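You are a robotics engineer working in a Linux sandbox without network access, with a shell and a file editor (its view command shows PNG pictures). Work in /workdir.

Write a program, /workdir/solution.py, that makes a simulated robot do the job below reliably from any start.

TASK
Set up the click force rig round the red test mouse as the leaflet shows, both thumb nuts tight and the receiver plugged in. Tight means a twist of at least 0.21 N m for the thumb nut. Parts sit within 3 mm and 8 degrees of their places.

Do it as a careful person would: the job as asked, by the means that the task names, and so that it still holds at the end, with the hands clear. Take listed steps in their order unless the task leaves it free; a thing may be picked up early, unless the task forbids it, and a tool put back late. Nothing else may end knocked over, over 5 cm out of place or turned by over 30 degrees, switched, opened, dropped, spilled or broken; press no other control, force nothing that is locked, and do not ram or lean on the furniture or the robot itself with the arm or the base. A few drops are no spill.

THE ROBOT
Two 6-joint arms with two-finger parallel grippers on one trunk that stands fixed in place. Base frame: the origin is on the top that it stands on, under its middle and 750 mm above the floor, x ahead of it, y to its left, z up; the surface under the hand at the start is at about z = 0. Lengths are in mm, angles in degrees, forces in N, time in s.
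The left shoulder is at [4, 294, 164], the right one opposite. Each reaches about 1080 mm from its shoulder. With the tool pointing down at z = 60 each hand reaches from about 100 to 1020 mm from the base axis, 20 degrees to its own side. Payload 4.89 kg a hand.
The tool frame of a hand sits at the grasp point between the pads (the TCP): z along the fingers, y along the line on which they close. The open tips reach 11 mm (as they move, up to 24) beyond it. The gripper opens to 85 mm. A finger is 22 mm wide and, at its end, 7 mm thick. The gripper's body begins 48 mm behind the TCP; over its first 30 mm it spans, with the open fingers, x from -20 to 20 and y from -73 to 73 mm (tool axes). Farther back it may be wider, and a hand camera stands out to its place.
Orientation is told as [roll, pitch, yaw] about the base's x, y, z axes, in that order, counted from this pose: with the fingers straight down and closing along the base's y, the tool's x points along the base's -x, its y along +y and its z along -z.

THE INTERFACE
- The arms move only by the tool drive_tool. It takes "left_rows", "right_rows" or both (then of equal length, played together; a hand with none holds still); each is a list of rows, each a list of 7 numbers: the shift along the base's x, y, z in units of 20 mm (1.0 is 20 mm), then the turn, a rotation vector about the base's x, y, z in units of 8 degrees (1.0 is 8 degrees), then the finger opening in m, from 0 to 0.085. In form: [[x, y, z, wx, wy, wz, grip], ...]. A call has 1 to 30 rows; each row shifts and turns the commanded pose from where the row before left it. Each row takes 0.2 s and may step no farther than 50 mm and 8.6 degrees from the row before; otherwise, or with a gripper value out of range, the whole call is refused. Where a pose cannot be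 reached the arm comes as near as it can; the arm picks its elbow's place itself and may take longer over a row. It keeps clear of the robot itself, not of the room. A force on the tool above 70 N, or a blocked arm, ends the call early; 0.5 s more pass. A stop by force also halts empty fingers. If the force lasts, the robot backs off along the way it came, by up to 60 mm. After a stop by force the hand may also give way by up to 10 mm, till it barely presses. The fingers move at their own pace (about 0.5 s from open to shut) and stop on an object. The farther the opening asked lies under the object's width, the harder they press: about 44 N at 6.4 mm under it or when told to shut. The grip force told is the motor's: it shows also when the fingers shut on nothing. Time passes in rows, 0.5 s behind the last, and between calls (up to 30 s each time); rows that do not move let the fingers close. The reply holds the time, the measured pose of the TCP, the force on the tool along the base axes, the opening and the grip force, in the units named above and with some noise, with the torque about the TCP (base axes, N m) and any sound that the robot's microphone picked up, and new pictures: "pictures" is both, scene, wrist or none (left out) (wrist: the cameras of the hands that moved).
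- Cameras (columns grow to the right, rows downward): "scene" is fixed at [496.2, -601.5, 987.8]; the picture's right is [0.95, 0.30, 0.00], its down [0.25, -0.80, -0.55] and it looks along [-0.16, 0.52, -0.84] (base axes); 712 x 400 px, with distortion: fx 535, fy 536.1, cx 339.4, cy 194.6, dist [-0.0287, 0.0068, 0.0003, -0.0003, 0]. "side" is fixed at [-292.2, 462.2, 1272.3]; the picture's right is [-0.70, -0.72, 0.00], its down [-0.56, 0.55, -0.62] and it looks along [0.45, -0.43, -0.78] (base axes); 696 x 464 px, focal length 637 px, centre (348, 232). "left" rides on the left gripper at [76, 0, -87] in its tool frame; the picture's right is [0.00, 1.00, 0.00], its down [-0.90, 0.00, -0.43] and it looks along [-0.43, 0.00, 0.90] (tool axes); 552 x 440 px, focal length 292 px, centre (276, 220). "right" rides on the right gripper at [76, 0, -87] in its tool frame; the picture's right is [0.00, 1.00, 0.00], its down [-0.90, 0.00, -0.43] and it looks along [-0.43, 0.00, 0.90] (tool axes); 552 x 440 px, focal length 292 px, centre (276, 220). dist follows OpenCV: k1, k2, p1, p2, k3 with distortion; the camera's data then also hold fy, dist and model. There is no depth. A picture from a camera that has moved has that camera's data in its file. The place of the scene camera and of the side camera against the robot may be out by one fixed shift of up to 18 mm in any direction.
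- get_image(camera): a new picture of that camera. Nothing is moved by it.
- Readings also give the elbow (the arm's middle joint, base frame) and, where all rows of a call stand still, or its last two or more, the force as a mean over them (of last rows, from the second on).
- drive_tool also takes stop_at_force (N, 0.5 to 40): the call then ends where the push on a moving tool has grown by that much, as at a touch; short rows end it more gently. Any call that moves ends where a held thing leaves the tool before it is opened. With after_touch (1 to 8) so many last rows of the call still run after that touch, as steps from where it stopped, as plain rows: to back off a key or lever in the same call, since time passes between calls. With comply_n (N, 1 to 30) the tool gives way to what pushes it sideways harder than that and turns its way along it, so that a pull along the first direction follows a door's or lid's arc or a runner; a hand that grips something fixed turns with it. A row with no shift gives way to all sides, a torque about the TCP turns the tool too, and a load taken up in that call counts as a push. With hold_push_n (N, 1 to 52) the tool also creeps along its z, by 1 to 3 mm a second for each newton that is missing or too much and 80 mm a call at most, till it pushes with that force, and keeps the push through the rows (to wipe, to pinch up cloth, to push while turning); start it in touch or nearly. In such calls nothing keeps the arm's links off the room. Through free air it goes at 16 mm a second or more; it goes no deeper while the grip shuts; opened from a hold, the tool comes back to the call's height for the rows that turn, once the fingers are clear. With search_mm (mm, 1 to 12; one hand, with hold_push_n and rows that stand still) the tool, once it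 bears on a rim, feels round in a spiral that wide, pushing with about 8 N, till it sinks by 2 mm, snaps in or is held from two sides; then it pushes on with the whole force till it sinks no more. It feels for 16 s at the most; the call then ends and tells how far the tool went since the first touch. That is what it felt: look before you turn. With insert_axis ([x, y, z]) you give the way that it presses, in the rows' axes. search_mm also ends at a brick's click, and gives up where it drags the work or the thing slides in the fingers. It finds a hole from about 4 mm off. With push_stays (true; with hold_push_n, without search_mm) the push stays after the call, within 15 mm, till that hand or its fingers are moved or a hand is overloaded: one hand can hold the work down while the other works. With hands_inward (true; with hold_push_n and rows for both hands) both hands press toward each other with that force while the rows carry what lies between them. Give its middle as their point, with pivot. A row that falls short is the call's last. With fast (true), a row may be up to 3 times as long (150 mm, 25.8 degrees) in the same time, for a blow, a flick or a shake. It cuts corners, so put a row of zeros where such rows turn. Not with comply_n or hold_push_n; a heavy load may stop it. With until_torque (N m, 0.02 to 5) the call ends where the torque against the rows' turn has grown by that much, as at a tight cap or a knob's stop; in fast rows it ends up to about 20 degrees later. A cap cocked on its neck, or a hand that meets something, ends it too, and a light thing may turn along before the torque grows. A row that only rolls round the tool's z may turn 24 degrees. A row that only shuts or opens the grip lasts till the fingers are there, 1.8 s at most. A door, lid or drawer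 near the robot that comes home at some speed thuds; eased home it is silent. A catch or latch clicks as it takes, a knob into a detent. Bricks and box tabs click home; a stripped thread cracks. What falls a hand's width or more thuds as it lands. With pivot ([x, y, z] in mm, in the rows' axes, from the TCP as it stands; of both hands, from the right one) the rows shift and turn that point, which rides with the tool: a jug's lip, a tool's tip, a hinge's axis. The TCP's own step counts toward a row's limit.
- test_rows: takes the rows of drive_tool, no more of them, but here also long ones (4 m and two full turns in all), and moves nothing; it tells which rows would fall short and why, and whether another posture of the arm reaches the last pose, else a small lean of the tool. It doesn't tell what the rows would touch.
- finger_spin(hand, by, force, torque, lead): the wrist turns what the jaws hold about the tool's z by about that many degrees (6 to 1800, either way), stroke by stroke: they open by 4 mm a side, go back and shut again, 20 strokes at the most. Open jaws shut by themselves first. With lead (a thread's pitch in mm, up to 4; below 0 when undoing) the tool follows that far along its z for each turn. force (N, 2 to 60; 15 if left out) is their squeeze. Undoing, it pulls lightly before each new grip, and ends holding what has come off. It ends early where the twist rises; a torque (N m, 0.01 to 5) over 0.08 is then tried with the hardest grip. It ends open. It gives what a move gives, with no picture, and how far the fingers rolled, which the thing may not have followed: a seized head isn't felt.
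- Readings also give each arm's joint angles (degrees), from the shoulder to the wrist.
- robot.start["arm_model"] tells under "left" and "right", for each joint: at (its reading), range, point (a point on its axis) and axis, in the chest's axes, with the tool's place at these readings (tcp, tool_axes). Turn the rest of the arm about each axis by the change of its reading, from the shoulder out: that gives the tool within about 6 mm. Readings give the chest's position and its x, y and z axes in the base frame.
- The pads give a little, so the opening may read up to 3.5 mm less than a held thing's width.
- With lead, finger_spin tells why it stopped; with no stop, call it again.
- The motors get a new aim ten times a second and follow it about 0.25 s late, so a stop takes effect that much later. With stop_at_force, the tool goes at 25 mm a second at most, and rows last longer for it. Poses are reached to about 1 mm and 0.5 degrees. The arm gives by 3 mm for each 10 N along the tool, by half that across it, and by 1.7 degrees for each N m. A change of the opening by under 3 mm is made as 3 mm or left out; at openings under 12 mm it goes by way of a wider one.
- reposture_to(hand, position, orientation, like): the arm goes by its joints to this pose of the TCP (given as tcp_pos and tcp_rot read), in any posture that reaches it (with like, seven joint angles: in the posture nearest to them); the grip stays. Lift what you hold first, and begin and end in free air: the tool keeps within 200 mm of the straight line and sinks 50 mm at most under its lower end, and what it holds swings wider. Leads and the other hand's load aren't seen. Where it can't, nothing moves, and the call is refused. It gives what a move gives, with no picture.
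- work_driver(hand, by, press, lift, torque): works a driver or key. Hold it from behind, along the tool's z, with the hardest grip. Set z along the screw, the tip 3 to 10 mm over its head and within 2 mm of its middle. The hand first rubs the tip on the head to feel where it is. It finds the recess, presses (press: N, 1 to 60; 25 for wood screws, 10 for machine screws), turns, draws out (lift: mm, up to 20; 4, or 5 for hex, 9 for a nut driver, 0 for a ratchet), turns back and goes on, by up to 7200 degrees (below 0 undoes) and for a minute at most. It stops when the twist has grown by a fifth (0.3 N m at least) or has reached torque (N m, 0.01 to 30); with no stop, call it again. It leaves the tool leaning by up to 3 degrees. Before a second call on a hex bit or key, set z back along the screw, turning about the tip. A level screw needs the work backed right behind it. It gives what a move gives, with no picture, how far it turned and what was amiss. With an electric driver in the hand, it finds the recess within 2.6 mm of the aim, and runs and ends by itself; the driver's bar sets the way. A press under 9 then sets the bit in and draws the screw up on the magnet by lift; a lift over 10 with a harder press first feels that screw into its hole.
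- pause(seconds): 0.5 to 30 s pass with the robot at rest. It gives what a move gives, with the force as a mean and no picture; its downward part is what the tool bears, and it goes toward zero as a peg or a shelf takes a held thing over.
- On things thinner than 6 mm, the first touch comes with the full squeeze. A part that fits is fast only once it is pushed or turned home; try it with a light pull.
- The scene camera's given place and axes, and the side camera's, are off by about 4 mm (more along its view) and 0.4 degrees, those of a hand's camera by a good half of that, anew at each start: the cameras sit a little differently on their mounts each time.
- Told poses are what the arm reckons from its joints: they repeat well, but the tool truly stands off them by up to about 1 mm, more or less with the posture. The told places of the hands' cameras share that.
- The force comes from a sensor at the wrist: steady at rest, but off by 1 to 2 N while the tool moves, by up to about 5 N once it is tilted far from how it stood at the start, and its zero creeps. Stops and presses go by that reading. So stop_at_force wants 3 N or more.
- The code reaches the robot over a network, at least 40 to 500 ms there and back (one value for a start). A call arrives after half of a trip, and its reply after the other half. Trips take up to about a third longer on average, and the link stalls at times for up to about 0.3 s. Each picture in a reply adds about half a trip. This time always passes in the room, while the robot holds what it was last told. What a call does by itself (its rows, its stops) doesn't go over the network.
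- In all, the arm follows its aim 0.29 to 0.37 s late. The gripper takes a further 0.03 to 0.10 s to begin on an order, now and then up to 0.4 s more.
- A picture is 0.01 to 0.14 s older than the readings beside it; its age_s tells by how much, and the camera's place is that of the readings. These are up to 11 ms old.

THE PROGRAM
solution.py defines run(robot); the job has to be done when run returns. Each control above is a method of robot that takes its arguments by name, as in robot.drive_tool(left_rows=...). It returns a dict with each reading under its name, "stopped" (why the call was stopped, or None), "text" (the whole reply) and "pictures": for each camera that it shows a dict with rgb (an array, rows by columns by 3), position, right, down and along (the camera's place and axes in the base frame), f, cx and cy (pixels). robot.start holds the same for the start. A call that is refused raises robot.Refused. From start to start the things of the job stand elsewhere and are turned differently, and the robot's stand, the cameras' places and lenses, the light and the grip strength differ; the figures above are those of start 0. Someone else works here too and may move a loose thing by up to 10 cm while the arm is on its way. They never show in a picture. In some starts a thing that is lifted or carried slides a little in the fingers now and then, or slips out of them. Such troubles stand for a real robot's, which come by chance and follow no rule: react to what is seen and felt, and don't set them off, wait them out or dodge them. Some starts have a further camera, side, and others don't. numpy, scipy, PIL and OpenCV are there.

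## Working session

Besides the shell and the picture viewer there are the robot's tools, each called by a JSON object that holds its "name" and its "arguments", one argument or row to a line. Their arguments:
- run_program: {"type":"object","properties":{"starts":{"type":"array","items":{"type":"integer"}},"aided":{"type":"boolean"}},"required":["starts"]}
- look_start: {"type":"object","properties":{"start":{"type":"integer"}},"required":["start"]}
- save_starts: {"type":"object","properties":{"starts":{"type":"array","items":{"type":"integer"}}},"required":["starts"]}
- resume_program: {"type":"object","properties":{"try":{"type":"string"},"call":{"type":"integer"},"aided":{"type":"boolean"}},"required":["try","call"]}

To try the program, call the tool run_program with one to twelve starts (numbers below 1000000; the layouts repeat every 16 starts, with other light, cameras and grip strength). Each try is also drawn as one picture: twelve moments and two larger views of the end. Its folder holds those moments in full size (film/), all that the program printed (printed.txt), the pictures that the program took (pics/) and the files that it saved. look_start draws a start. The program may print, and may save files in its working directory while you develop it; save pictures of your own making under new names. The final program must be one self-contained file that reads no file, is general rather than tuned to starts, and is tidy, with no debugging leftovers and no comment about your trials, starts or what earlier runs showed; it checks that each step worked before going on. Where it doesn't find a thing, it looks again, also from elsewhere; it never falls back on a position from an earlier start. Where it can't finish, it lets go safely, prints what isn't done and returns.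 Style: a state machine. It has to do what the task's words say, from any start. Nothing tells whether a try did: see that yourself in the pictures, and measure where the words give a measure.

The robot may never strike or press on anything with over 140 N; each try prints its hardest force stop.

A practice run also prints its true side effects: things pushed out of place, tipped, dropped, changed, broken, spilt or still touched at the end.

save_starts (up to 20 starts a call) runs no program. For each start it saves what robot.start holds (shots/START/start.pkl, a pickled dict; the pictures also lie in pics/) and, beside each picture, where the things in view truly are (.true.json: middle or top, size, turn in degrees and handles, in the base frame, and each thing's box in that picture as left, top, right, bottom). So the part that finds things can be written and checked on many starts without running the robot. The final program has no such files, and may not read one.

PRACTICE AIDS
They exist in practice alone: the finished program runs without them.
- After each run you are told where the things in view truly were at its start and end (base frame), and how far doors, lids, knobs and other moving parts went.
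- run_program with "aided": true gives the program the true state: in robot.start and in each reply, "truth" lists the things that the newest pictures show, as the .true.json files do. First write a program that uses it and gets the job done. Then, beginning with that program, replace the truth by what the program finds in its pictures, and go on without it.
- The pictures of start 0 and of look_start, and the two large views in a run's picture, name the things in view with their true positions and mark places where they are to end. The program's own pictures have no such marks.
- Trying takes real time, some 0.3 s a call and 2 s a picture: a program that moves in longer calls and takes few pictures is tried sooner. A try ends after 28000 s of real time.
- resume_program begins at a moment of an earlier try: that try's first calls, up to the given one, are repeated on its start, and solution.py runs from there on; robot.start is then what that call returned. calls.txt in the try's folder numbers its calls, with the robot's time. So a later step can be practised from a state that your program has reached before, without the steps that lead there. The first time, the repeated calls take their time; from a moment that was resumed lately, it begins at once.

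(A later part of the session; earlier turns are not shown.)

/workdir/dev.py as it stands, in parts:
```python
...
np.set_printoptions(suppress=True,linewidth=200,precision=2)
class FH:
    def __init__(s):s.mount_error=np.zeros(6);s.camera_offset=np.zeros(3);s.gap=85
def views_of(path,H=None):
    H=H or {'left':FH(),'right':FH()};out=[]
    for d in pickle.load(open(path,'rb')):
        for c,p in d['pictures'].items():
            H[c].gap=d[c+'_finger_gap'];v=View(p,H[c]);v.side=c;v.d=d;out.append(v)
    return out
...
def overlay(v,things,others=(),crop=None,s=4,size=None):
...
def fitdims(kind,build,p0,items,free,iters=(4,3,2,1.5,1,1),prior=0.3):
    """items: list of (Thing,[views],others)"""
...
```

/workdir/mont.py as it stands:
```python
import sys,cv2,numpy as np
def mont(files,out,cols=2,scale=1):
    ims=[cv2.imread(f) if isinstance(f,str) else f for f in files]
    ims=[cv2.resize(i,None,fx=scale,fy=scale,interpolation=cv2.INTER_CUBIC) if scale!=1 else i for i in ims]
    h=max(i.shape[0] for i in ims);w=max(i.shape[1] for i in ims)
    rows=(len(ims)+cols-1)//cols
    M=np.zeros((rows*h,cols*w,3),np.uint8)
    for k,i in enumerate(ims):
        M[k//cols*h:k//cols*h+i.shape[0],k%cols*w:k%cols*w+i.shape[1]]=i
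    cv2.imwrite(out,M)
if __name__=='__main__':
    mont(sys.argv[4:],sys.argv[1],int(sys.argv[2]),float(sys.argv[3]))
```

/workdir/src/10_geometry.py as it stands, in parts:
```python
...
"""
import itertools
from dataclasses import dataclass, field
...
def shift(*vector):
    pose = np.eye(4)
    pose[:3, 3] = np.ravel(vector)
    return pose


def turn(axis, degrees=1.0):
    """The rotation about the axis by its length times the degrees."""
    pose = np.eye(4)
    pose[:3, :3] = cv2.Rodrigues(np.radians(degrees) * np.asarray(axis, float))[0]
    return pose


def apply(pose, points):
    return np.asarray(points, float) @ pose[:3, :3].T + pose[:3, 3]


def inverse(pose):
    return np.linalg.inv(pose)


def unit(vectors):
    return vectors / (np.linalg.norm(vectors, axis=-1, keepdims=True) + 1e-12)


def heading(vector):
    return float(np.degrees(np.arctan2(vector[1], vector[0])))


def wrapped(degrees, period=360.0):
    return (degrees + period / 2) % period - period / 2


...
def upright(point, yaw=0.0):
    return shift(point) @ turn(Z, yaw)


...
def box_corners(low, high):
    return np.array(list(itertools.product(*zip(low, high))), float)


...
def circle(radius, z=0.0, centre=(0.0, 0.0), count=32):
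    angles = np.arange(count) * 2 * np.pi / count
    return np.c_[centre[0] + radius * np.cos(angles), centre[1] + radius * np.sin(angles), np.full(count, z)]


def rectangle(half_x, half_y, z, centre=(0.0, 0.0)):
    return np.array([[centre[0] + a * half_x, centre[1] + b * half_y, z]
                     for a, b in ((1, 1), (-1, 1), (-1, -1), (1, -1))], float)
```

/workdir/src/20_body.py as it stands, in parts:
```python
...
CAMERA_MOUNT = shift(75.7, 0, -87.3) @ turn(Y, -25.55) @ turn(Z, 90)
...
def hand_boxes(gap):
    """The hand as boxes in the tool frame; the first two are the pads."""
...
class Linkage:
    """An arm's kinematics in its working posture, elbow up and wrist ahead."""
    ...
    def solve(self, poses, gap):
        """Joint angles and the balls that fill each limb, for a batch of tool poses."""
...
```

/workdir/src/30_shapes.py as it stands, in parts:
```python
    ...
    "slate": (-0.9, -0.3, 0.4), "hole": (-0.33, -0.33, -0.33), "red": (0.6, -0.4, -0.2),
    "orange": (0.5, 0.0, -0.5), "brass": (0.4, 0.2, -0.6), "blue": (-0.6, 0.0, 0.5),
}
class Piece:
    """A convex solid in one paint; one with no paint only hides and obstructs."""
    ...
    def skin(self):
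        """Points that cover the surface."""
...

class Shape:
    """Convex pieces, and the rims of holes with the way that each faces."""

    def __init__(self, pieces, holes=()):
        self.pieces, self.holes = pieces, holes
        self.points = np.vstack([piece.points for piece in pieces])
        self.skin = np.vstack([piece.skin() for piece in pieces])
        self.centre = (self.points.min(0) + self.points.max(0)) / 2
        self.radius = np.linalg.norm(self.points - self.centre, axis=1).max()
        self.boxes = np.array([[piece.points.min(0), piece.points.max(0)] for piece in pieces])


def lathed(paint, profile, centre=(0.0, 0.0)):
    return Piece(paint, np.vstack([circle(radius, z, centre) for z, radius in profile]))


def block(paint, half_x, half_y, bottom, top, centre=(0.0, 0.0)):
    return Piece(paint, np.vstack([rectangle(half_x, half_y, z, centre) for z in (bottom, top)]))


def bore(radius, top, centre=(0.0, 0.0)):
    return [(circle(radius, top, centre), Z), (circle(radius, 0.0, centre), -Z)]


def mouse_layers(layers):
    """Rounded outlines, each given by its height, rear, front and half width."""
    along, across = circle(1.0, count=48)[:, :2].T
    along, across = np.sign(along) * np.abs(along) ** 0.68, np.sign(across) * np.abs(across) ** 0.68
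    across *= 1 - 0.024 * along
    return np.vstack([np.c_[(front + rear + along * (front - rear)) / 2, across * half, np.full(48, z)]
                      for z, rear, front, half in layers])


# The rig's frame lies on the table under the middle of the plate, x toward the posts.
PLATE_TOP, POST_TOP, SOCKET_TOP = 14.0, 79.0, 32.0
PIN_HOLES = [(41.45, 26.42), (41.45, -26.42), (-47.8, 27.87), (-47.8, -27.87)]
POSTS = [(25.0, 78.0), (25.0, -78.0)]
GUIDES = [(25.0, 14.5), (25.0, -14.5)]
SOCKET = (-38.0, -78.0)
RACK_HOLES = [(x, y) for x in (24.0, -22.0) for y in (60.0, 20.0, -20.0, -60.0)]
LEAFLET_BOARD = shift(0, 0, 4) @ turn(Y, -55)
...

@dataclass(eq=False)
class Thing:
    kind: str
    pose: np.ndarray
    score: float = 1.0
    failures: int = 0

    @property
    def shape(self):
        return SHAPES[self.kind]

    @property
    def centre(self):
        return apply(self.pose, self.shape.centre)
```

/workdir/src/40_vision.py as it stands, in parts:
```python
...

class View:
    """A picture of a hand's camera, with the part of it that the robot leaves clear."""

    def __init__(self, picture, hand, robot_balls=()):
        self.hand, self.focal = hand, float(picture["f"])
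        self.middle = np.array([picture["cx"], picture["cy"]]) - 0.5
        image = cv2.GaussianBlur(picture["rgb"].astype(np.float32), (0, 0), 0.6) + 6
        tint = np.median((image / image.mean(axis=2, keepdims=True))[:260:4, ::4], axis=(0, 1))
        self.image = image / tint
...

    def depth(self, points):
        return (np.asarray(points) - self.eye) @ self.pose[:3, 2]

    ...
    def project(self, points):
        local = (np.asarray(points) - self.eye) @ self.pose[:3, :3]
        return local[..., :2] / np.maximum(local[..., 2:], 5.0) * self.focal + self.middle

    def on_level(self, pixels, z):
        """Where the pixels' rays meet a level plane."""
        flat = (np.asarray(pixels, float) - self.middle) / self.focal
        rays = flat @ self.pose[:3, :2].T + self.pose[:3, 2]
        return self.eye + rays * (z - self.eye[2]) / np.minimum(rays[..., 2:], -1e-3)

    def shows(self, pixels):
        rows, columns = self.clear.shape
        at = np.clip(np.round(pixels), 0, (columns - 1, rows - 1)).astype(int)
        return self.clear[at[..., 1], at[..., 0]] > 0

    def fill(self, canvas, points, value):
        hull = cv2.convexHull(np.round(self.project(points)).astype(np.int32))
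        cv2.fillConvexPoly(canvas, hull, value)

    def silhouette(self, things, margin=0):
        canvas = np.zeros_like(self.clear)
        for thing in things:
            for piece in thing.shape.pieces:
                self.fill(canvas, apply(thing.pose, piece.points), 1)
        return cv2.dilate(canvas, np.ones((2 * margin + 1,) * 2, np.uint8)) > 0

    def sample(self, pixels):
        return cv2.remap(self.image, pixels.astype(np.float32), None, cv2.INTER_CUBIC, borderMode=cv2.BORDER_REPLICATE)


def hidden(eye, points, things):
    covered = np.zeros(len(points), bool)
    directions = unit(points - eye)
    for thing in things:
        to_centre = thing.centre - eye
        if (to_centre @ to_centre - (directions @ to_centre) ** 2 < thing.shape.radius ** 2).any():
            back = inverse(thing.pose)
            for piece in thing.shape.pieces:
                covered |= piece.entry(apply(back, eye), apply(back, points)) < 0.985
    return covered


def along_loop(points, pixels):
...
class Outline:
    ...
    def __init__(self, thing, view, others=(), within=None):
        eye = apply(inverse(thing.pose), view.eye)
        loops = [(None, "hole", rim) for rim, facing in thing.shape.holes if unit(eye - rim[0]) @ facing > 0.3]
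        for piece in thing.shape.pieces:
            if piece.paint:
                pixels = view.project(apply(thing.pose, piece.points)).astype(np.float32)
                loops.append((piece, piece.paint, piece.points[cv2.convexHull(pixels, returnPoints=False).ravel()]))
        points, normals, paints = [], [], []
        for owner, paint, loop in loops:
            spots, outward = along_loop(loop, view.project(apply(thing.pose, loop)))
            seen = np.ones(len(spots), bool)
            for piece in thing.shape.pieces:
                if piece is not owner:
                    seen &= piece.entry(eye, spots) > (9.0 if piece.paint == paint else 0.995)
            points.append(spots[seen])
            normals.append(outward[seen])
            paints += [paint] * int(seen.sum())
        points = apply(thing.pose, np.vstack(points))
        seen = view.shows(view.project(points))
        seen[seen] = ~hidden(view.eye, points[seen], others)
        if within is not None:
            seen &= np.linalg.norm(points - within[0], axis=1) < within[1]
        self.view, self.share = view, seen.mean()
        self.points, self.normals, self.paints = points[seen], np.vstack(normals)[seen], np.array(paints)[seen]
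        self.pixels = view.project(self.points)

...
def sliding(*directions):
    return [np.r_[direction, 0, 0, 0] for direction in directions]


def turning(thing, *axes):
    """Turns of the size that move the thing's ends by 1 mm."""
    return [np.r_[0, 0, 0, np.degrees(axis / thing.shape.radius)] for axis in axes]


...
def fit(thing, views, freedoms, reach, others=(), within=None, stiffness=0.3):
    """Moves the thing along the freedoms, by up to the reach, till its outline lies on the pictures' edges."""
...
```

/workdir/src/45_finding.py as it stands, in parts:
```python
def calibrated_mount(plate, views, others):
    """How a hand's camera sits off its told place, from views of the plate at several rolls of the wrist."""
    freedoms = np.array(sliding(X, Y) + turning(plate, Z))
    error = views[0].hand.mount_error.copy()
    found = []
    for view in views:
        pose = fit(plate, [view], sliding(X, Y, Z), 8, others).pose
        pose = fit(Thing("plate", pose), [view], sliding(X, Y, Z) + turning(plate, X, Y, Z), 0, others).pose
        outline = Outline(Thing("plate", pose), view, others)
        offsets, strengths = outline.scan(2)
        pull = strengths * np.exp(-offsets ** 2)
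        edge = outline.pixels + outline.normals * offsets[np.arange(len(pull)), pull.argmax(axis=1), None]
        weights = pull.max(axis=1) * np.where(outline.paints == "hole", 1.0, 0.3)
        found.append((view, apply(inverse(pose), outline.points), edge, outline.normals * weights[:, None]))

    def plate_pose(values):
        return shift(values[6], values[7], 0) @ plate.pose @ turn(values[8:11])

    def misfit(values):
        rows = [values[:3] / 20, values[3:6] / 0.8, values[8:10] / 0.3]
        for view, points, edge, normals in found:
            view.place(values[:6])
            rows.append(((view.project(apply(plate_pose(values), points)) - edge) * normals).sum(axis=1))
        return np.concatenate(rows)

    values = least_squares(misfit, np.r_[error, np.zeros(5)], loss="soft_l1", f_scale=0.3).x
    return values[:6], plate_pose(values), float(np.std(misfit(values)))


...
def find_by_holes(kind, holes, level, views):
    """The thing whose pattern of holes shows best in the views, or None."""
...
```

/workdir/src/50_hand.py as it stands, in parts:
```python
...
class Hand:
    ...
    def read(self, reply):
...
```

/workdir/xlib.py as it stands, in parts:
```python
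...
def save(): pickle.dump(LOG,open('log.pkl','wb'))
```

View /workdir/v/a.png

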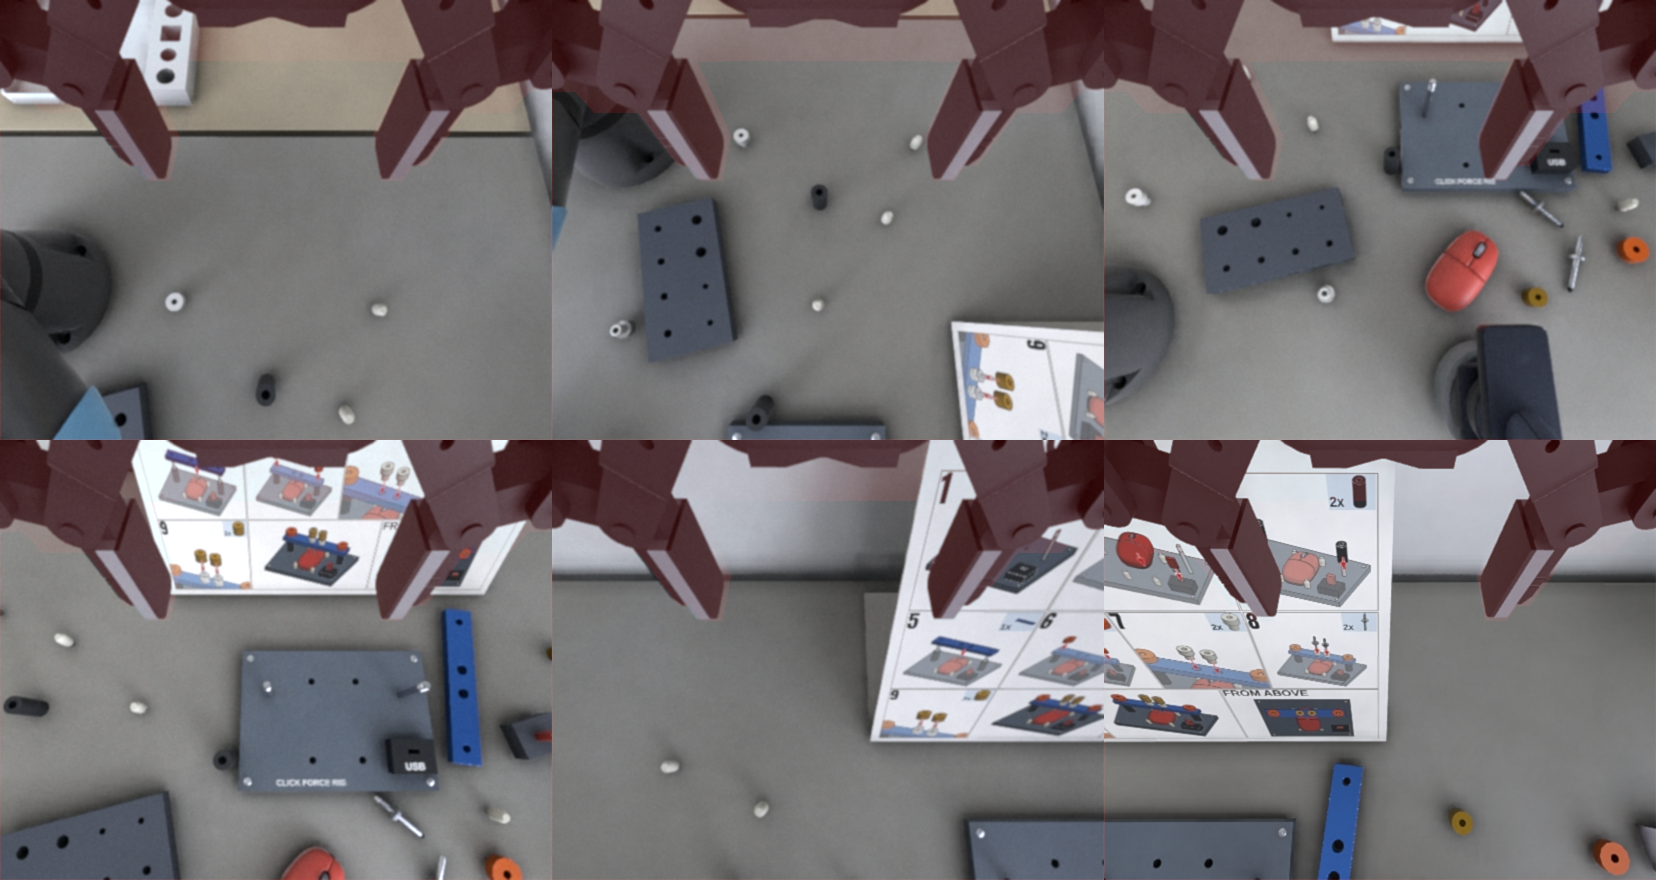

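```bash
cd /workdir && cat >> dev.py <<'E'
KIND={'locating pin':'pin','red test mouse':'mouse','guide bridge':'bridge','spacer':'spacer','guide bush':'bush','plunger':'plunger','ring weight':'weight','thumb nut':'nut','red receiver':'receiver'}
def truths(views):
    out=[]
    for v in views:
        for t in v.d.get('truth',[]):
            if not any(o['name']==t['name'] and np.linalg.norm(np.subtract(o['centre'],t['centre']))<4 for o in out):out.append(t)
    return out
E
cat > m1.py <<'E'
exec(open('dev.py').read())
for s in (16,19,22,26,27,28):
    L=views_of(f'runs/006_start{s}/log.pkl');T=truths(L)
    print(s,collections.Counter(t['name'] for t in T))
    for side in ('left','right'):
        V=[v for v in L if v.side==side]
        raw=[v.d['pictures'][side]['rgb'].astype(float)+6 for v in V]
        print(' ',side,'tint r/b',np.array([np.median(r[:260,:,0]/r[:260,:,2]) for r in raw]),'g',np.array([np.median(r[:260,:,1]/r[:260].mean(2)) for r in raw])[:2],'lum',np.array([np.median(r[:260]) for r in raw]))
        st=collections.defaultdict(list)
        for v in V:
            hsv=cv2.cvtColor((v.image/255).astype(np.float32),cv2.COLOR_RGB2HSV);med=np.median(v.image[:260])
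            for t in T:
                if t['name'] not in KIND:continue
                P=v.project(np.array(t['centre'])+circle(2.5,count=6))
                for p in P[v.shows(P)]:
                    h=hsv[int(p[1]+.5),int(p[0]+.5)];st[KIND[t['name']]].append((wrapped(h[0]-90)+90,h[1],v.image[int(p[1]+.5),int(p[0]+.5)].mean()/med))
        print('    ',' '.join(f"{k}:{np.median(np.array(x),0)[0]:.0f}/{np.median(np.array(x),0)[1]:.2f}/{np.median(np.array(x),0)[2]:.2f}" for k,x in sorted(st.items())))
E
python m1.py
```

```text
16 Counter({'locating pin': 4, 'spacer': 2, 'guide bush': 2, 'plunger': 2, 'ring weight': 2, 'thumb nut': 2, 'red test mouse': 1, 'guide bridge': 1, 'red receiver': 1})
  left tint r/b [0.95 0.95 0.93 0.94 0.95 0.94 0.94 0.95] g [1.03 1.03] lum [107. 104. 100. 104. 101.  86.  97. 103.]
     bush:226/0.03/1.50 mouse:3/0.57/0.87 nut:17/0.74/0.44 pin:53/0.02/1.46 plunger:224/0.07/1.26 receiver:3/0.59/0.55 spacer:218/0.11/0.33 weight:43/0.67/0.59
  right tint r/b [0.99 0.98 1.   1.   0.99 0.89 0.98 0.98] g [1.02 1.02] lum [101. 106. 101.  95. 102.  89.  92.  97.]
     bridge:218/0.66/0.83 bush:201/0.02/1.77 mouse:4/0.57/0.91 nut:17/0.67/0.93 pin:58/0.04/1.21 plunger:221/0.06/1.12 receiver:3/0.58/0.51 spacer:216/0.08/0.37 weight:42/0.68/0.88
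19 Counter({'locating pin': 4, 'spacer': 2, 'guide bush': 2, 'plunger': 2, 'ring weight': 2, 'red test mouse': 1, 'guide bridge': 1, 'red receiver': 1, 'thumb nut': 1})
  left tint r/b [1.04 1.03 1.   1.01 1.04 1.04 1.02 1.05] g [1.03 1.02] lum [106. 101.  96.  87. 112.  85.  81.  94.]
     bridge:218/0.66/0.81 bush:221/0.04/1.59 mouse:2/0.54/0.79 nut:19/0.75/0.67 pin:56/0.03/1.34 plunger:215/0.03/0.67 spacer:220/0.11/0.47
  right tint r/b [0.97 0.96 0.97 0.97 0.96 0.92 0.96 0.96] g [1.02 1.02] lum [ 96. 103.  89. 102. 112.  85. 102.  95.]
     bridge:218/0.66/0.81 bush:270/0.01/1.74 mouse:4/0.58/0.81 nut:18/0.71/0.86 pin:72/0.03/1.49 plunger:221/0.03/1.19 receiver:3/0.56/0.51 spacer:218/0.12/0.47 weight:42/0.70/0.79
22 Counter({'locating pin': 4, 'spacer': 2, 'guide bush': 2, 'plunger': 2, 'ring weight': 2, 'thumb nut': 2, 'red test mouse': 1, 'guide bridge': 1, 'red receiver': 1})
  left tint r/b [1.01 0.98 0.97 0.98 1.   1.   0.98 1.  ] g [1.03 1.02] lum [ 87. 104.  97.  85.  97.  94.  92.  92.]
     bridge:218/0.65/0.78 bush:220/0.02/1.77 mouse:3/0.58/0.76 pin:54/0.05/1.31 plunger:217/0.06/0.93 receiver:4/0.59/0.67 spacer:218/0.09/0.37 weight:42/0.68/0.58
  right tint r/b [1. 1. 1. 1. 1. 1. 1. 1.] g [1.01 1.01] lum [101.  98. 100. 100. 106.  90.  96.  95.]
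     bridge:218/0.67/0.77 bush:218/0.03/1.33 nut:17/0.65/0.80 pin:82/0.02/0.86 plunger:215/0.04/0.55 receiver:2/0.56/0.58 spacer:237/0.02/2.14 weight:41/0.71/0.97
26 Counter({'locating pin': 4, 'spacer': 2, 'guide bush': 2, 'plunger': 2, 'ring weight': 2, 'red test mouse': 1, 'guide bridge': 1, 'red receiver': 1, 'thumb nut': 1})
  left tint r/b [0.96 0.94 0.94 0.94 0.96 0.8  0.93 0.95] g [1.01 1.  ] lum [85. 98. 95. 82. 85. 71. 83. 85.]
     bush:215/0.03/1.35 mouse:2/0.54/0.84 pin:61/0.02/1.59 plunger:221/0.06/1.21 receiver:3/0.59/0.58 spacer:219/0.10/0.45
  right tint r/b [0.9  0.91 0.91 0.91 0.9  0.85 0.91 0.91] g [1.01 1.01] lum [ 88. 102. 104.  93.  98.  81.  87.  99.]
     bridge:218/0.67/0.80 bush:216/0.03/1.50 mouse:3/0.55/0.90 nut:19/0.70/0.88 pin:99/0.01/1.42 plunger:220/0.06/0.96 receiver:2/0.53/0.54 spacer:218/0.14/0.39 weight:42/0.69/0.75
27 Counter({'locating pin': 4, 'spacer': 2, 'guide bush': 2, 'plunger': 2, 'ring weight': 2, 'red test mouse': 1, 'guide bridge': 1, 'red receiver': 1, 'thumb nut': 1})
  left tint r/b [1.09 1.08 1.06 1.07 1.09 1.08 1.07 1.09] g [1.02 1.02] lum [100. 103. 101.  89. 106. 103.  90.  94.]
     bridge:218/0.67/0.77 bush:220/0.03/1.52 mouse:3/0.59/0.85 pin:69/0.02/1.52 plunger:227/0.07/1.27 receiver:1/0.48/0.48 spacer:222/0.10/0.46 weight:43/0.68/0.77
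  right tint r/b [1.15 1.15 1.15 1.15 1.15 0.99 1.15 1.15] g [1.01 1.01] lum [106. 107. 106. 102. 106.  91.  94. 106.]
     bridge:218/0.66/0.83 bush:221/0.03/1.50 mouse:3/0.58/0.71 nut:16/0.68/0.93 pin:62/0.02/1.36 plunger:223/0.07/1.16 receiver:4/0.58/0.60 spacer:221/0.12/0.46 weight:42/0.70/0.74
28 Counter({'locating pin': 4, 'spacer': 2, 'guide bush': 2, 'plunger': 2, 'ring weight': 2, 'red test mouse': 1, 'guide bridge': 1, 'red receiver': 1, 'thumb nut': 1})
  left tint r/b [1.07 1.03 1.03 1.03 1.07 0.9  1.03 1.06] g [1.01 1.01] lum [90. 96. 99. 88. 92. 66. 81. 81.]
     bush:207/0.03/1.75 mouse:3/0.58/0.86 pin:75/0.03/1.32 plunger:220/0.07/1.49 receiver:2/0.55/0.70 spacer:216/0.14/0.43 weight:41/0.70/0.89
  right tint r/b [1.02 1.03 1.03 1.03 1.03 1.02 1.03 1.04] g [1.02 1.02] lum [ 95. 100.  95. 100. 102.  88.  95. 106.]
     bridge:219/0.67/0.77 bush:212/0.03/0.85 mouse:3/0.56/0.92 nut:18/0.68/0.91 pin:135/0.01/1.04 plunger:220/0.10/1.41 receiver:3/0.56/0.73 weight:42/0.70/0.84
```

```bash
cd /workdir && cat > m1.py <<'E'
exec(open('dev.py').read())
# leaflet dims from scene/side cameras + hand cameras
import glob
ims=[]
for s in (0,3,6,11):
    d=pickle.load(open(f'shots/{s}/start.pkl','rb'))
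    for c in ('scene','side'):
        if c in d['pictures']:
            ims.append(d['pictures'][c]['rgb'][:,:,::-1]);print(s,c,d['pictures'][c]['position'],d['pictures'][c]['rgb'].shape)
mont(ims[:6],'v/a.png',3,0.8)
E
python m1.py
```

```text
0 scene [ 496.2 -601.5  987.8] (400, 712, 3)
0 side [-292.2  462.2 1272.3] (464, 696, 3)
3 scene [ -80.  -831.3  655.1] (400, 712, 3)
3 side [ 277.6 1070.4  823.7] (464, 696, 3)
6 scene [308.4 889.  683.1] (400, 712, 3)
6 side [ -29.9  108.3 1139.3] (464, 696, 3)
11 scene [  -1.4  -19.1 1171.6] (400, 712, 3)
11 side [ 317.  -789.5  853.8] (464, 696, 3)
```

View /workdir/v/a.png

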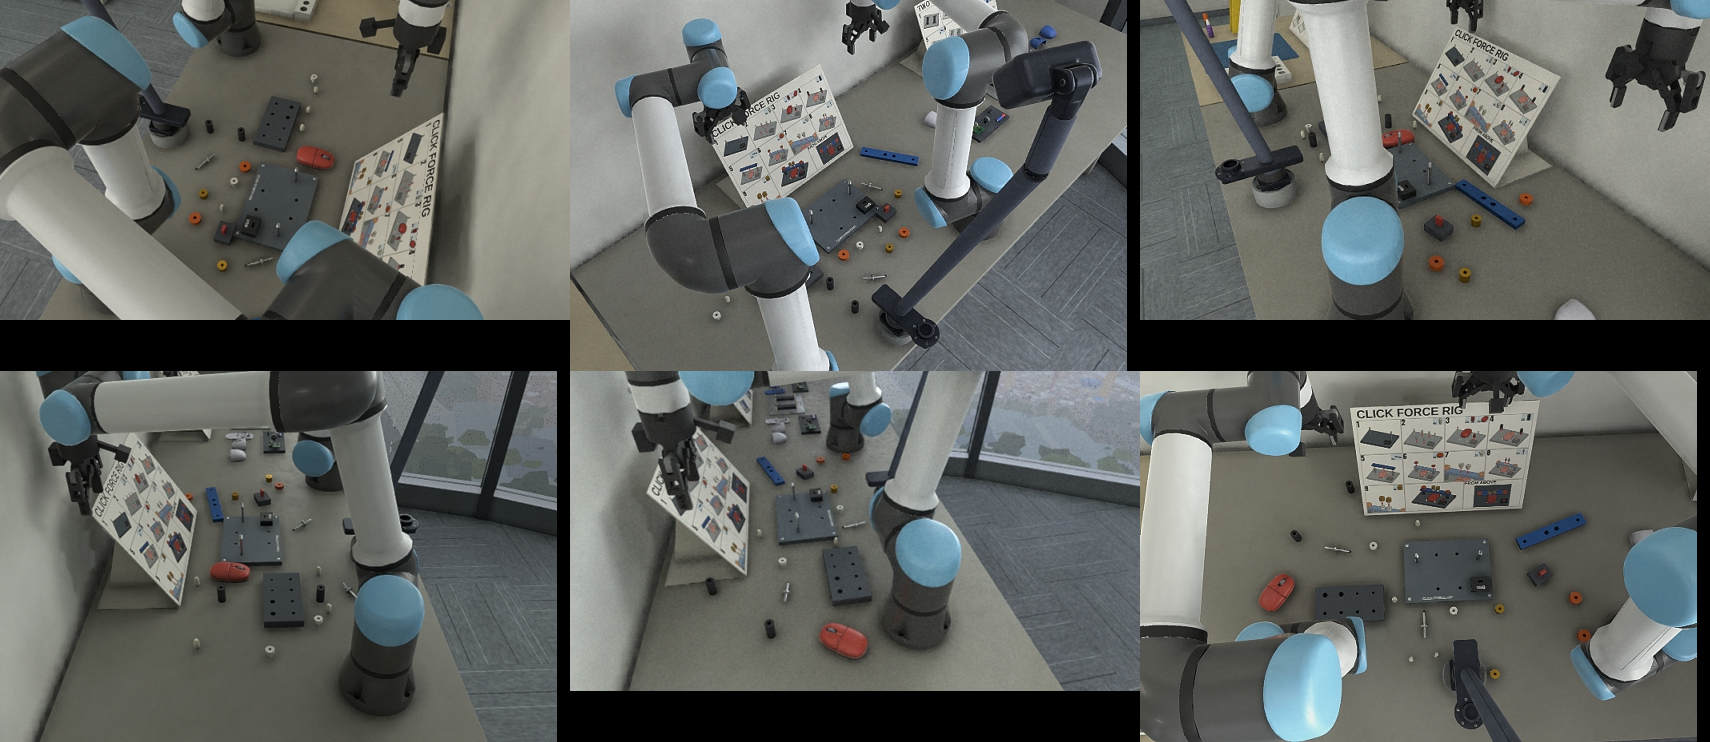

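```bash
cd /workdir && cat > m1.py <<'E'
exec(open('dev.py').read())
def cam(s,c):return pickle.load(open(f'shots/{s}/start.pkl','rb'))['pictures'][c]
def ray(p,x,y):
    x,y=x/.8,y/.8
    return np.array(p['position']),unit(np.array(p['along'])+np.array(p['right'])*(x-p['cx'])/p['f']+np.array(p['down'])*(y-p['cy'])/p['f'])
a,b,c,d=cam(0,'side'),cam(3,'scene'),cam(6,'side'),cam(0,'scene')
def plane(p,u,v):
    e,r=ray(p,*u);n=unit(np.cross(r,ray(p,*v)[1]));return n,n@e
for n,k in (plane(b,(126,160),(42,0)),plane(c,(328,314),(368,371))):
    for u in ((330,315),(465,175),(498,100),(475,70),(425,90),(520,50)):
        e,r=ray(a,*u);print(e+r*(k-n@e)/(n@r))
print('leaflet')
for p,bl,br,tl,tr in ((b,(273,111),(356,187),(315,28),(420,77)),(a,(173,207),(288,150),(123,125),(252,64)),(c,(224,144),(389,137),(211,35),(399,26))):
    P=[]
    for u in (bl,br):
        e,r=ray(p,*u);P.append(e+r*(3-e[2])/r[2])
    w=unit(P[0]-P[1])
    for u,q in ((tl,P[0]),(tr,P[1])):
        e,r=ray(p,*u)
        n=apply(turn(w,-60),Z);t=e+r*(n@(q-e))/(n@r);print(q,t,np.linalg.norm(t-q), e+r*(w@(q-e))/(w@r))
E
python m1.py
```

```text
[ 20.16 -30.84   6.54]
[  62.08 -775.75  -78.4 ]
[-147.36  -41.13  861.84]
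[-196.31  199.69 1069.69]
[-207.07  282.18 1110.24]
[-180.86   76.38 1012.23]
[ -6.38  11.06 114.11]
[-156.18  -13.07  753.74]
[-159.33    0.47  895.76]
[-131.41   22.01  932.54]
[-93.32  41.67 893.72]
[-160.87    7.12  965.55]
leaflet
[504.03 222.87   3.  ] [650.42 220.07 256.6 ] 292.83513602907783 [650.09 219.58 256.79]
[ 493.92 -226.48    3.  ] [ 645.5  -220.81  265.25] 302.9618042836336 [ 634.99 -229.66  270.9 ]
[594.79  52.33   3.  ] [745.25  62.78 255.86] 294.42925450721907 [939.61 -12.05  65.44]
[ 516.3  -368.07    3.  ] [ 675.58 -364.33  273.01] 313.51354462269137 [ 725.73 -407.17  221.22]
[429.73 232.63   3.  ] [583.79 228.44 269.87] 308.1737586437337 [601.93 231.99 244.17]
[ 428.07 -214.69    3.  ] [ 584.11 -191.94  273.12] 312.78068749823234 [ 632.18 -215.44  205.3 ]
```

```bash
cd /workdir && python - <<'E'
s=open('src/30_shapes.py').read()
a=s.index('class Shape:');
s=s[:a]+'''class Shape:
    """Convex pieces, and flat marks on them: each a paint, an outline and the way that it faces."""

    def __init__(self, pieces, marks=()):
        self.pieces, self.marks = pieces, marks
        self.points = np.vstack([piece.points for piece in pieces])
        self.skin = np.vstack([piece.skin() for piece in pieces])
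        self.centre = (self.points.min(0) + self.points.max(0)) / 2
        self.radius = np.linalg.norm(self.points - self.centre, axis=1).max()
        self.height = self.points[:, 2].max()
        self.boxes = np.array([[piece.points.min(0), piece.points.max(0)] for piece in pieces])


def lathed(paint, profile, centre=(0.0, 0.0)):
    return Piece(paint, np.vstack([circle(radius, z, centre) for z, radius in profile]))


def block(paint, half_x, half_y, bottom, top, centre=(0.0, 0.0)):
    return Piece(paint, np.vstack([rectangle(half_x, half_y, z, centre) for z in (bottom, top)]))


def hole(radius, z, centre=(0.0, 0.0)):
    return "hole", circle(radius, z, centre), Z


def bore(radius, top, centre=(0.0, 0.0)):
    return [hole(radius, top, centre), ("hole", circle(radius, 0.0, centre), -Z)]


def mouse_layers(layers):
    """Rounded outlines, each given by its height, rear, front and half width."""
    along, across = circle(1.0, count=48)[:, :2].T
    along, across = np.sign(along) * np.abs(along) ** 0.68, np.sign(across) * np.abs(across) ** 0.68
    across *= 1 - 0.024 * along
    return np.vstack([np.c_[(front + rear + along * (front - rear)) / 2, across * half, np.full(48, z)]
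                      for z, rear, front, half in layers])


# The rig's frame lies on the table under the middle of the plate, x toward the posts.
PLATE_TOP, POST_TOP, SOCKET_TOP = 14.0, 79.0, 32.0
PIN_HOLES = [(41.45, 26.42), (41.45, -26.42), (-47.8, 27.87), (-47.8, -27.87)]
POSTS = [(25.0, 78.0), (25.0, -78.0)]
GUIDES = [(25.0, 14.5), (25.0, -14.5)]
SOCKET = (-38.0, -78.0)
RACK_TOP = 20.0
RACK_HOLES = [(x, y) for x in (24.0, -22.0) for y in (60.0, 20.0, -20.0, -60.0)]

SHAPES = {
    "plate": Shape([block("slate", 80, 110, 0, PLATE_TOP), block("black", 18, 23, PLATE_TOP, SOCKET_TOP, (-43, -78))]
                   + [lathed(None, [(PLATE_TOP, 4), (66, 4)], at) for at in POSTS]
                   + [lathed("steel", [(66, 4), (76, 4), (POST_TOP, 3)], at) for at in POSTS]
                   + [lathed("white", [(PLATE_TOP, 4), (PLATE_TOP + 0.4, 4)], at) for at in rectangle(70, 100, 0)],
                   [hole(4.2, PLATE_TOP, at) for at in PIN_HOLES]
                   + [("hole", rectangle(2.5, 6.25, SOCKET_TOP, SOCKET), Z)]),
    "rack": Shape([block("black", 45, 85, 0, RACK_TOP)],
                  [hole(radius, RACK_TOP, at) for at, radius in zip(RACK_HOLES, (6.25, 6.25, 3.2, 3.2) + (4.3,) * 4)]),
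    "holder": Shape([block("black", 20, 25, 0, 20)]),
    "leaflet": Shape([Piece("white", apply(shift(0, 0, 3) @ turn(Y, -60), box_corners((0, -211, -3), (302, 211, 0)))),
                      Piece(None, np.vstack([rectangle(85, 100, 0, (95, 0)), rectangle(1, 100, 200, (125, 0))]))]),
    "mast": Shape([lathed(None, [(0, 47), (85, 47)]), block(None, 84, 30, 85, 109, (-4, 0))]),
    "pin": Shape([lathed("steel", [(0, 2.8), (1.2, 3.9), (9, 3.9)]), lathed("white", [(9, 6), (23, 6), (28.5, 3.4)])]),
    "spacer": Shape([lathed("black", [(0, 10), (40, 10)])], bore(4.4, 40)),
    "nut": Shape([lathed("orange", [(0, 14.8), (15, 14.8)])], bore(3.9, 15)),
    "bush": Shape([lathed("white", [(0, 5.9), (10, 5.9)]), lathed("white", [(10, 9.5), (20, 9.5)])], bore(3.3, 20)),
    "weight": Shape([lathed("brass", [(0, 11), (18, 11)])], bore(3.3, 18)),
    "plunger": Shape([lathed("black", [(0, 1), (1.5, 2.3), (4.5, 3)]), lathed("steel", [(4.5, 3), (37.5, 3)]),
                      lathed("steel", [(37.5, 9), (41.5, 9)]), lathed("steel", [(41.5, 3), (66, 3), (69, 1.6)])]),
    "bridge": Shape([block("blue", 16, 95, 0, 12)],
                    [rim for y, radius in ((78, 4.6), (-78, 4.6), (14.5, 6.2), (-14.5, 6.2))
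                     for rim in bore(radius, 12, (0, y))]),
    "receiver": Shape([block("steel", 2.25, 6, 0, 11), block("red", 3.75, 7.75, 11, 33.5)]),
    "mouse": Shape([Piece(None, mouse_layers([(0, -48, 48, 26), (6, -49, 49, 27)])),
                    Piece("red", mouse_layers([(6, -50, 50, 27.7), (12, -50.3, 50.3, 28), (18, -49.5, 48.8, 28.3),
                                               (24, -44.3, 38, 25.3), (29, -34.3, 18.6, 17), (32, -20, 0, 6)]))],
                   [("wheel", apply(shift(27.5, 0, 27.3) @ turn(Y, 14), rectangle(11.5, 4.5, 0)), Z)]),
}


@dataclass
class Part:
    """A kind of part: its paint, the tilts at which it can rest, and the turn about its axis that leaves it the same."""
    paint: str
    tilts: tuple
    symmetry: float = 0.0
    reversible: bool = False


PARTS = {
    "mouse": Part("red", (0,), 360),
    "bridge": Part("blue", (0, 90), 180, reversible=True),
    "receiver": Part("red", (0, 90), 180),
    "nut": Part("orange", (0, 90), reversible=True),
    "weight": Part("brass", (0, 90), reversible=True),
    "spacer": Part("black", (0, 90), reversible=True),
    "pin": Part("white", (0, 90)),
    "bush": Part("white", (0, 180, 90, 70)),
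    "plunger": Part("white", (80.5,)),
}


@dataclass(eq=False)
class Thing:
    kind: str
    pose: np.ndarray
    score: float = 1.0
    sharpness: float = 0.0
    failures: int = 0

    @property
    def shape(self):
        return SHAPES[self.kind]

    @property
    def centre(self):
        return apply(self.pose, self.shape.centre)

    @property
    def tilt(self):
        return float(np.degrees(np.arccos(np.clip(self.pose[2, 2], -1, 1))))


def resting_pose(kind, tilt, yaw, spot):
    """The pose of a part that rests with its middle over the spot."""
    shape, pose = SHAPES[kind], turn(Z, yaw) @ turn(Y, tilt)
    return shift(np.subtract(spot, (*apply(pose, shape.centre)[:2], apply(pose, shape.points)[:, 2].min()))) @ pose


'''
s=s.replace('"blue": (-0.6, 0.0, 0.5),','"blue": (-0.6, 0.0, 0.5), "wheel": (-0.6, 0.4, 0.2),')
open('src/30_shapes.py','w').write(s)

s=open('src/40_vision.py').read()
a=s.index('class View:');b=s.index('    def depth(self')
s=s[:a]+'''@dataclass
class Camera:
    """What has been learnt about a hand's camera: how it sits off its told place, and its colour cast."""
    mount_error: np.ndarray = field(default_factory=lambda: np.zeros(6))
    offsets: list = field(default_factory=list)
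    tints: list = field(default_factory=list)


class View:
    """A picture of a hand's camera, with the part of it that the robot leaves clear."""

    def __init__(self, picture, camera, tcp, gap, robot_balls=()):
        self.focal, self.middle = float(picture["f"]), np.array([picture["cx"], picture["cy"]]) - 0.5
        image = cv2.GaussianBlur(picture["rgb"].astype(np.float32), (0, 0), 0.6) + 6
        if len(camera.tints) < 5:
            camera.tints.append(np.median((image / image.mean(axis=2, keepdims=True))[:260:4, ::4], axis=(0, 1)))
        self.image = image / np.median(camera.tints, axis=0)
        told = shift(picture["position"])
        told[:3, :3] = Rotation.from_matrix(np.array([picture[key] for key in ("right", "down", "along")]).T).as_matrix()
        camera.offsets.append((told @ inverse(CAMERA_MOUNT))[:3, 3] - tcp)
        self.tool = shift(-np.median(camera.offsets, axis=0)) @ told @ inverse(CAMERA_MOUNT)
        self.gap, self.robot_balls = gap, robot_balls
        self.place(camera.mount_error)
        self.mask_robot()

    def place(self, mount_error):
        """Sets the camera's pose, in the frame of the arm's own readings."""
        self.pose = self.tool @ CAMERA_MOUNT @ shift(mount_error[:3]) @ turn(mount_error[3:])
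        self.eye = self.pose[:3, 3]

    def mask_robot(self):
        clear = np.ones(self.image.shape[:2], np.uint8)
        for low, high in hand_boxes(self.gap)[:-2]:
            self.fill(clear, apply(self.tool, box_corners(np.maximum(low, (-99, -99, -100)), high)), 0)
        for *centre, radius in self.robot_balls:
            if self.depth(centre) > radius + 20:
                across = np.linalg.svd([centre - self.eye])[2][1:]
                self.fill(clear, centre + circle(1.15 * radius, count=12)[:, :2] @ across, 0)
        self.clear = cv2.erode(clear, np.ones((3, 3), np.uint8), borderValue=0)

'''+s[b:]
s=s.replace('''[(None, "hole", rim) for rim, facing in thing.shape.holes if unit(eye - rim[0]) @ facing > 0.3]''','''[(None, paint, rim) for paint, rim, facing in thing.shape.marks if unit(eye - rim[0]) @ facing > 0.3]''')
s=s.replace('''        return cv2.remap(self.image, pixels.astype(np.float32), None, cv2.INTER_CUBIC, borderMode=cv2.BORDER_REPLICATE)
''','''        return cv2.remap(self.image, pixels.astype(np.float32), None, cv2.INTER_CUBIC, borderMode=cv2.BORDER_REPLICATE)

    @functools.cached_property
    def paints(self):
        """For each paint, how strongly (0 to 3) each pixel shows it."""
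        hue, saturation, _ = cv2.split(cv2.cvtColor(self.image.astype(np.float32) / 255, cv2.COLOR_RGB2HSV))
        light = np.log(self.image.mean(axis=2))
        window = np.ones((int(36 * self.focal / (self.eye[2] - 20)) | 1,) * 2, np.uint8)
        grey, vivid = saturation < 0.3, np.digitize(saturation, (0.38,))
        maps = {"white": grey * np.digitize(cv2.morphologyEx(light, cv2.MORPH_TOPHAT, window), (0.22, 0.45, 0.8)),
                "black": grey * np.digitize(cv2.morphologyEx(light, cv2.MORPH_BLACKHAT, window), (0.3, 0.6, 1.0))}
        for paint, middle, spread in (("red", -3, 13), ("orange", 20, 10), ("brass", 45, 15), ("blue", 218, 20)):
            maps[paint] = (np.abs(wrapped(hue - middle)) < spread) * (saturation > 0.48 if paint == "blue" else vivid)
        return {paint: (strength * self.clear).astype(np.uint8) for paint, strength in maps.items()}
''')
open('src/40_vision.py','w').write(s)
s=open('src/10_geometry.py').read().replace('import itertools','import functools\nimport itertools');open('src/10_geometry.py','w').write(s)
s=open('src/45_finding.py').read().replace('''    freedoms = np.array(sliding(X, Y) + turning(plate, Z))
    error = views[0].hand.mount_error.copy()
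''','').replace('np.r_[error, np.zeros(5)]','np.zeros(11)')
s+='''def find_leaflet(views):
    """The leaflet, from a bright corner whose long side is its lower edge, or None."""
    guesses = []
    for view in views:
        light = view.image.min(axis=2)
        bright = ((light > 1.25 * np.median(light[view.clear > 0])) & (view.clear > 0)).astype(np.uint8)
        bright = cv2.morphologyEx(bright, cv2.MORPH_CLOSE, np.ones((7, 7), np.uint8))
        for contour in cv2.findContours(bright, cv2.RETR_EXTERNAL, cv2.CHAIN_APPROX_SIMPLE)[0]:
            corners = view.on_level(cv2.approxPolyDP(contour, 2.5, True)[:, 0], 3.0)
            for start, end in zip(corners, np.roll(corners, -1, axis=0)):
                yaw = wrapped(heading(end - start) + 90)
                if 60 < np.linalg.norm(end - start) < 440 and abs(yaw) < 45:
                    for pose in (upright(start * (1, 1, 0), yaw) @ shift(0, -211, 0),
                                 upright(end * (1, 1, 0), yaw) @ shift(0, 211, 0)):
                        thing = Thing("leaflet", pose)
                        face = view.silhouette([thing]) & (view.clear > 0)
                        inks = sum(view.paints[paint][face].sum() for paint in ("red", "orange", "brass", "blue"))
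                        if inks > 60 and bright[face].mean() > 0.4:
                            guesses.append(thing)
    fits = [fit(thing, views, sliding(X, Y) + turning(thing, Z), 6) for thing in guesses]
    best = max(fits, key=lambda found: found.score, default=None)
    return Thing("leaflet", best.pose, best.score) if best and best.score > 0.25 else None


'''
open('src/45_finding.py','w').write(s)
s=open('dev.py').read()
a=s.index('class FH');b=s.index('def bgr')
s=s[:a]+'''_S0=pickle.load(open('/workdir/shots/0/start.pkl','rb'))
LK={s:Linkage(_S0['arm_model'][s],_S0['chest position']) for s in ('left','right')}
def pose_of(d,side):
    P=shift(d[side+'_tcp_pos']);P[:3,:3]=Rotation.from_euler('xyz',d[side+'_tcp_rot'],degrees=True).as_matrix()@np.diag([-1.,1,-1]);return P
FH=Camera
def views_of(path,H=None):
    H=H or {'left':Camera(),'right':Camera()};out=[]
    for d in pickle.load(open(path,'rb')):
        for c,p in d['pictures'].items():
            balls=[b[0] for s in LK for n,b in LK[s].solve(pose_of(d,s)[None],d[s+'_finger_gap'])[1].items() if s!=c or n not in('hand','wrist')]
            v=View(p,H[c],d[c+'_tcp_pos'],d[c+'_finger_gap'],np.vstack(balls));v.side=c;v.d=d;out.append(v)
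    return out
'''+s[b:]
open('dev.py','w').write(s)
E
cat > m1.py <<'E'
exec(open('dev.py').read())
items=[];ims=[]
for s in (16,19,22,26,27,28):
    A=views_of(f'runs/006_start{s}/log.pkl')
    S=[v for v in A if v.eye[2]>300]
    pl=find_by_holes('plate',PIN_HOLES,14,S)
    for side in ('left','right'):
        V=[v for v in A if v.side==side];e,p,r=calibrated_mount(pl,[V[3],V[5],V[6]],[]);print('  ',side,e,p[:3,3],round(r,2))
        for v in V:v.place(e);v.mask_robot()
        np.save(f'runs/006_start{s}/k{side}.npy',e)
    ra=find_by_holes('rack',RACK_HOLES,20,S)
    t=time.time();le=find_leaflet([v for v in S if v.tool[0,3]<400])
    print(s,pl.pose[:2,3],round(heading(pl.pose[:3,0]),1),round(pl.score,2),ra and (apply(inverse(pl.pose),ra.pose[:3,3]),round(heading(ra.pose[:3,0]),1),round(ra.score,2)),le and (le.pose[:3,3],heading(le.pose[:3,0]),le.score),time.time()-t)
    if le:items.append((le,S,[]))
def leaf(p):return Shape([Piece("white", apply(shift(0,0,p[0])@turn(Y,-p[1]/3), box_corners((0, -p[2], -3), (302, p[2], 0))))])
fitdims('leaflet',leaf,[3,180,211],items,lambda t:sliding(X,Y)+turning(t,Z),iters=(4,3,2,1))
mont([overlay(i[1][3],[i[0]],s=1) for i in items],'v/a.png',3)
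E
python m1.py
```

```text
   left [-0.74  0.3  -4.89 -0.32  0.   -0.11] [ 360.69 -130.94    0.  ] 0.15
   right [-0.45 -0.38  2.48  0.04  0.06 -0.19] [ 359.91 -129.35    0.  ] 0.1
16 [ 359.52 -129.1 ] 0.1 0.61 (array([-73.79, 248.28,   0.  ]), 0.1, 0.65) (array([ 522.06, -149.47,    0.  ]), 0.4736477372676807, 0.7610461246204061) 0.5568029880523682
   left [ 0.35 -3.92  2.29  0.11  0.   -0.07] [310.74 -79.93   0.  ] 0.12
   right [-0.32  0.43 -0.23  0.22  0.19  0.03] [310.47 -79.93   0.  ] 0.12
19 [310.58 -79.88] 0.2 0.62 (array([-75.63, 250.66,   0.  ]), 0.2, np.float64(0.75)) (array([474.98, -27.02,   0.  ]), 0.03503618087677998, 0.8732293799987021) 0.5936379432678223
   left [-1.27  0.42 -2.04 -0.28 -0.09 -0.11] [260.95  19.97   0.  ] 0.11
   right [ 1.44 -0.91  4.6  -0.32 -0.45 -0.13] [260.17  20.27   0.  ] 0.11
22 [259.06  22.01] -0.0 0.67 (array([-73.9 , 248.53,   0.  ]), 0.1, 0.78) (array([423.27,  20.74,   0.  ]), 0.02165251261931789, 0.8508138485557527) 0.6264407634735107
   left [ 1.5  -1.68 -6.67 -0.12  0.01  0.05] [359.52 -30.62   0.  ] 0.1
   right [ 0.   -0.54  4.75  0.11  0.06 -0.21] [359.55 -30.51   0.  ] 0.12
26 [362.29 -32.24] -0.1 0.57 (array([-77.81, 251.81,   0.  ]), -0.2, 0.59) (array([513.23,   4.7 ,   0.  ]), -1.2964067262881027, 0.9270881358427785) 0.4229576587677002
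   left [-1.17  2.24  2.26  0.1  -0.04 -0.11] [310.17 -30.99   0.  ] 0.16
   right [ 0.71  0.73 -0.58 -0.04 -0.11 -0.37] [308.98 -30.07   0.  ] 0.1
27 [308.7 -30.4] -0.3 0.71 (array([-144.41,  260.7 ,    0.  ]), 14.0, 0.51) (array([472.08, -30.51,   0.  ]), 0.04374663975222856, 0.8496425556453703) 0.42180943489074707
   left [-0.93 -0.52 -2.21  0.01 -0.27  0.43] [359.45  20.68   0.  ] 0.1
   right [-0.8   1.74  5.99  0.01  0.06  0.22] [359.5   19.73   0.  ] 0.12
28 [356.1   20.13] 0.3 0.5 (array([-70.14, 251.11,   0.  ]), -0.0, 0.63) (array([506.14,  32.17,   0.  ]), -1.6081105967388465, 0.9647364546982743) 0.4457390308380127
leaflet [4.82, 181.88, 210.01] score 0.79 rms 0.339
```

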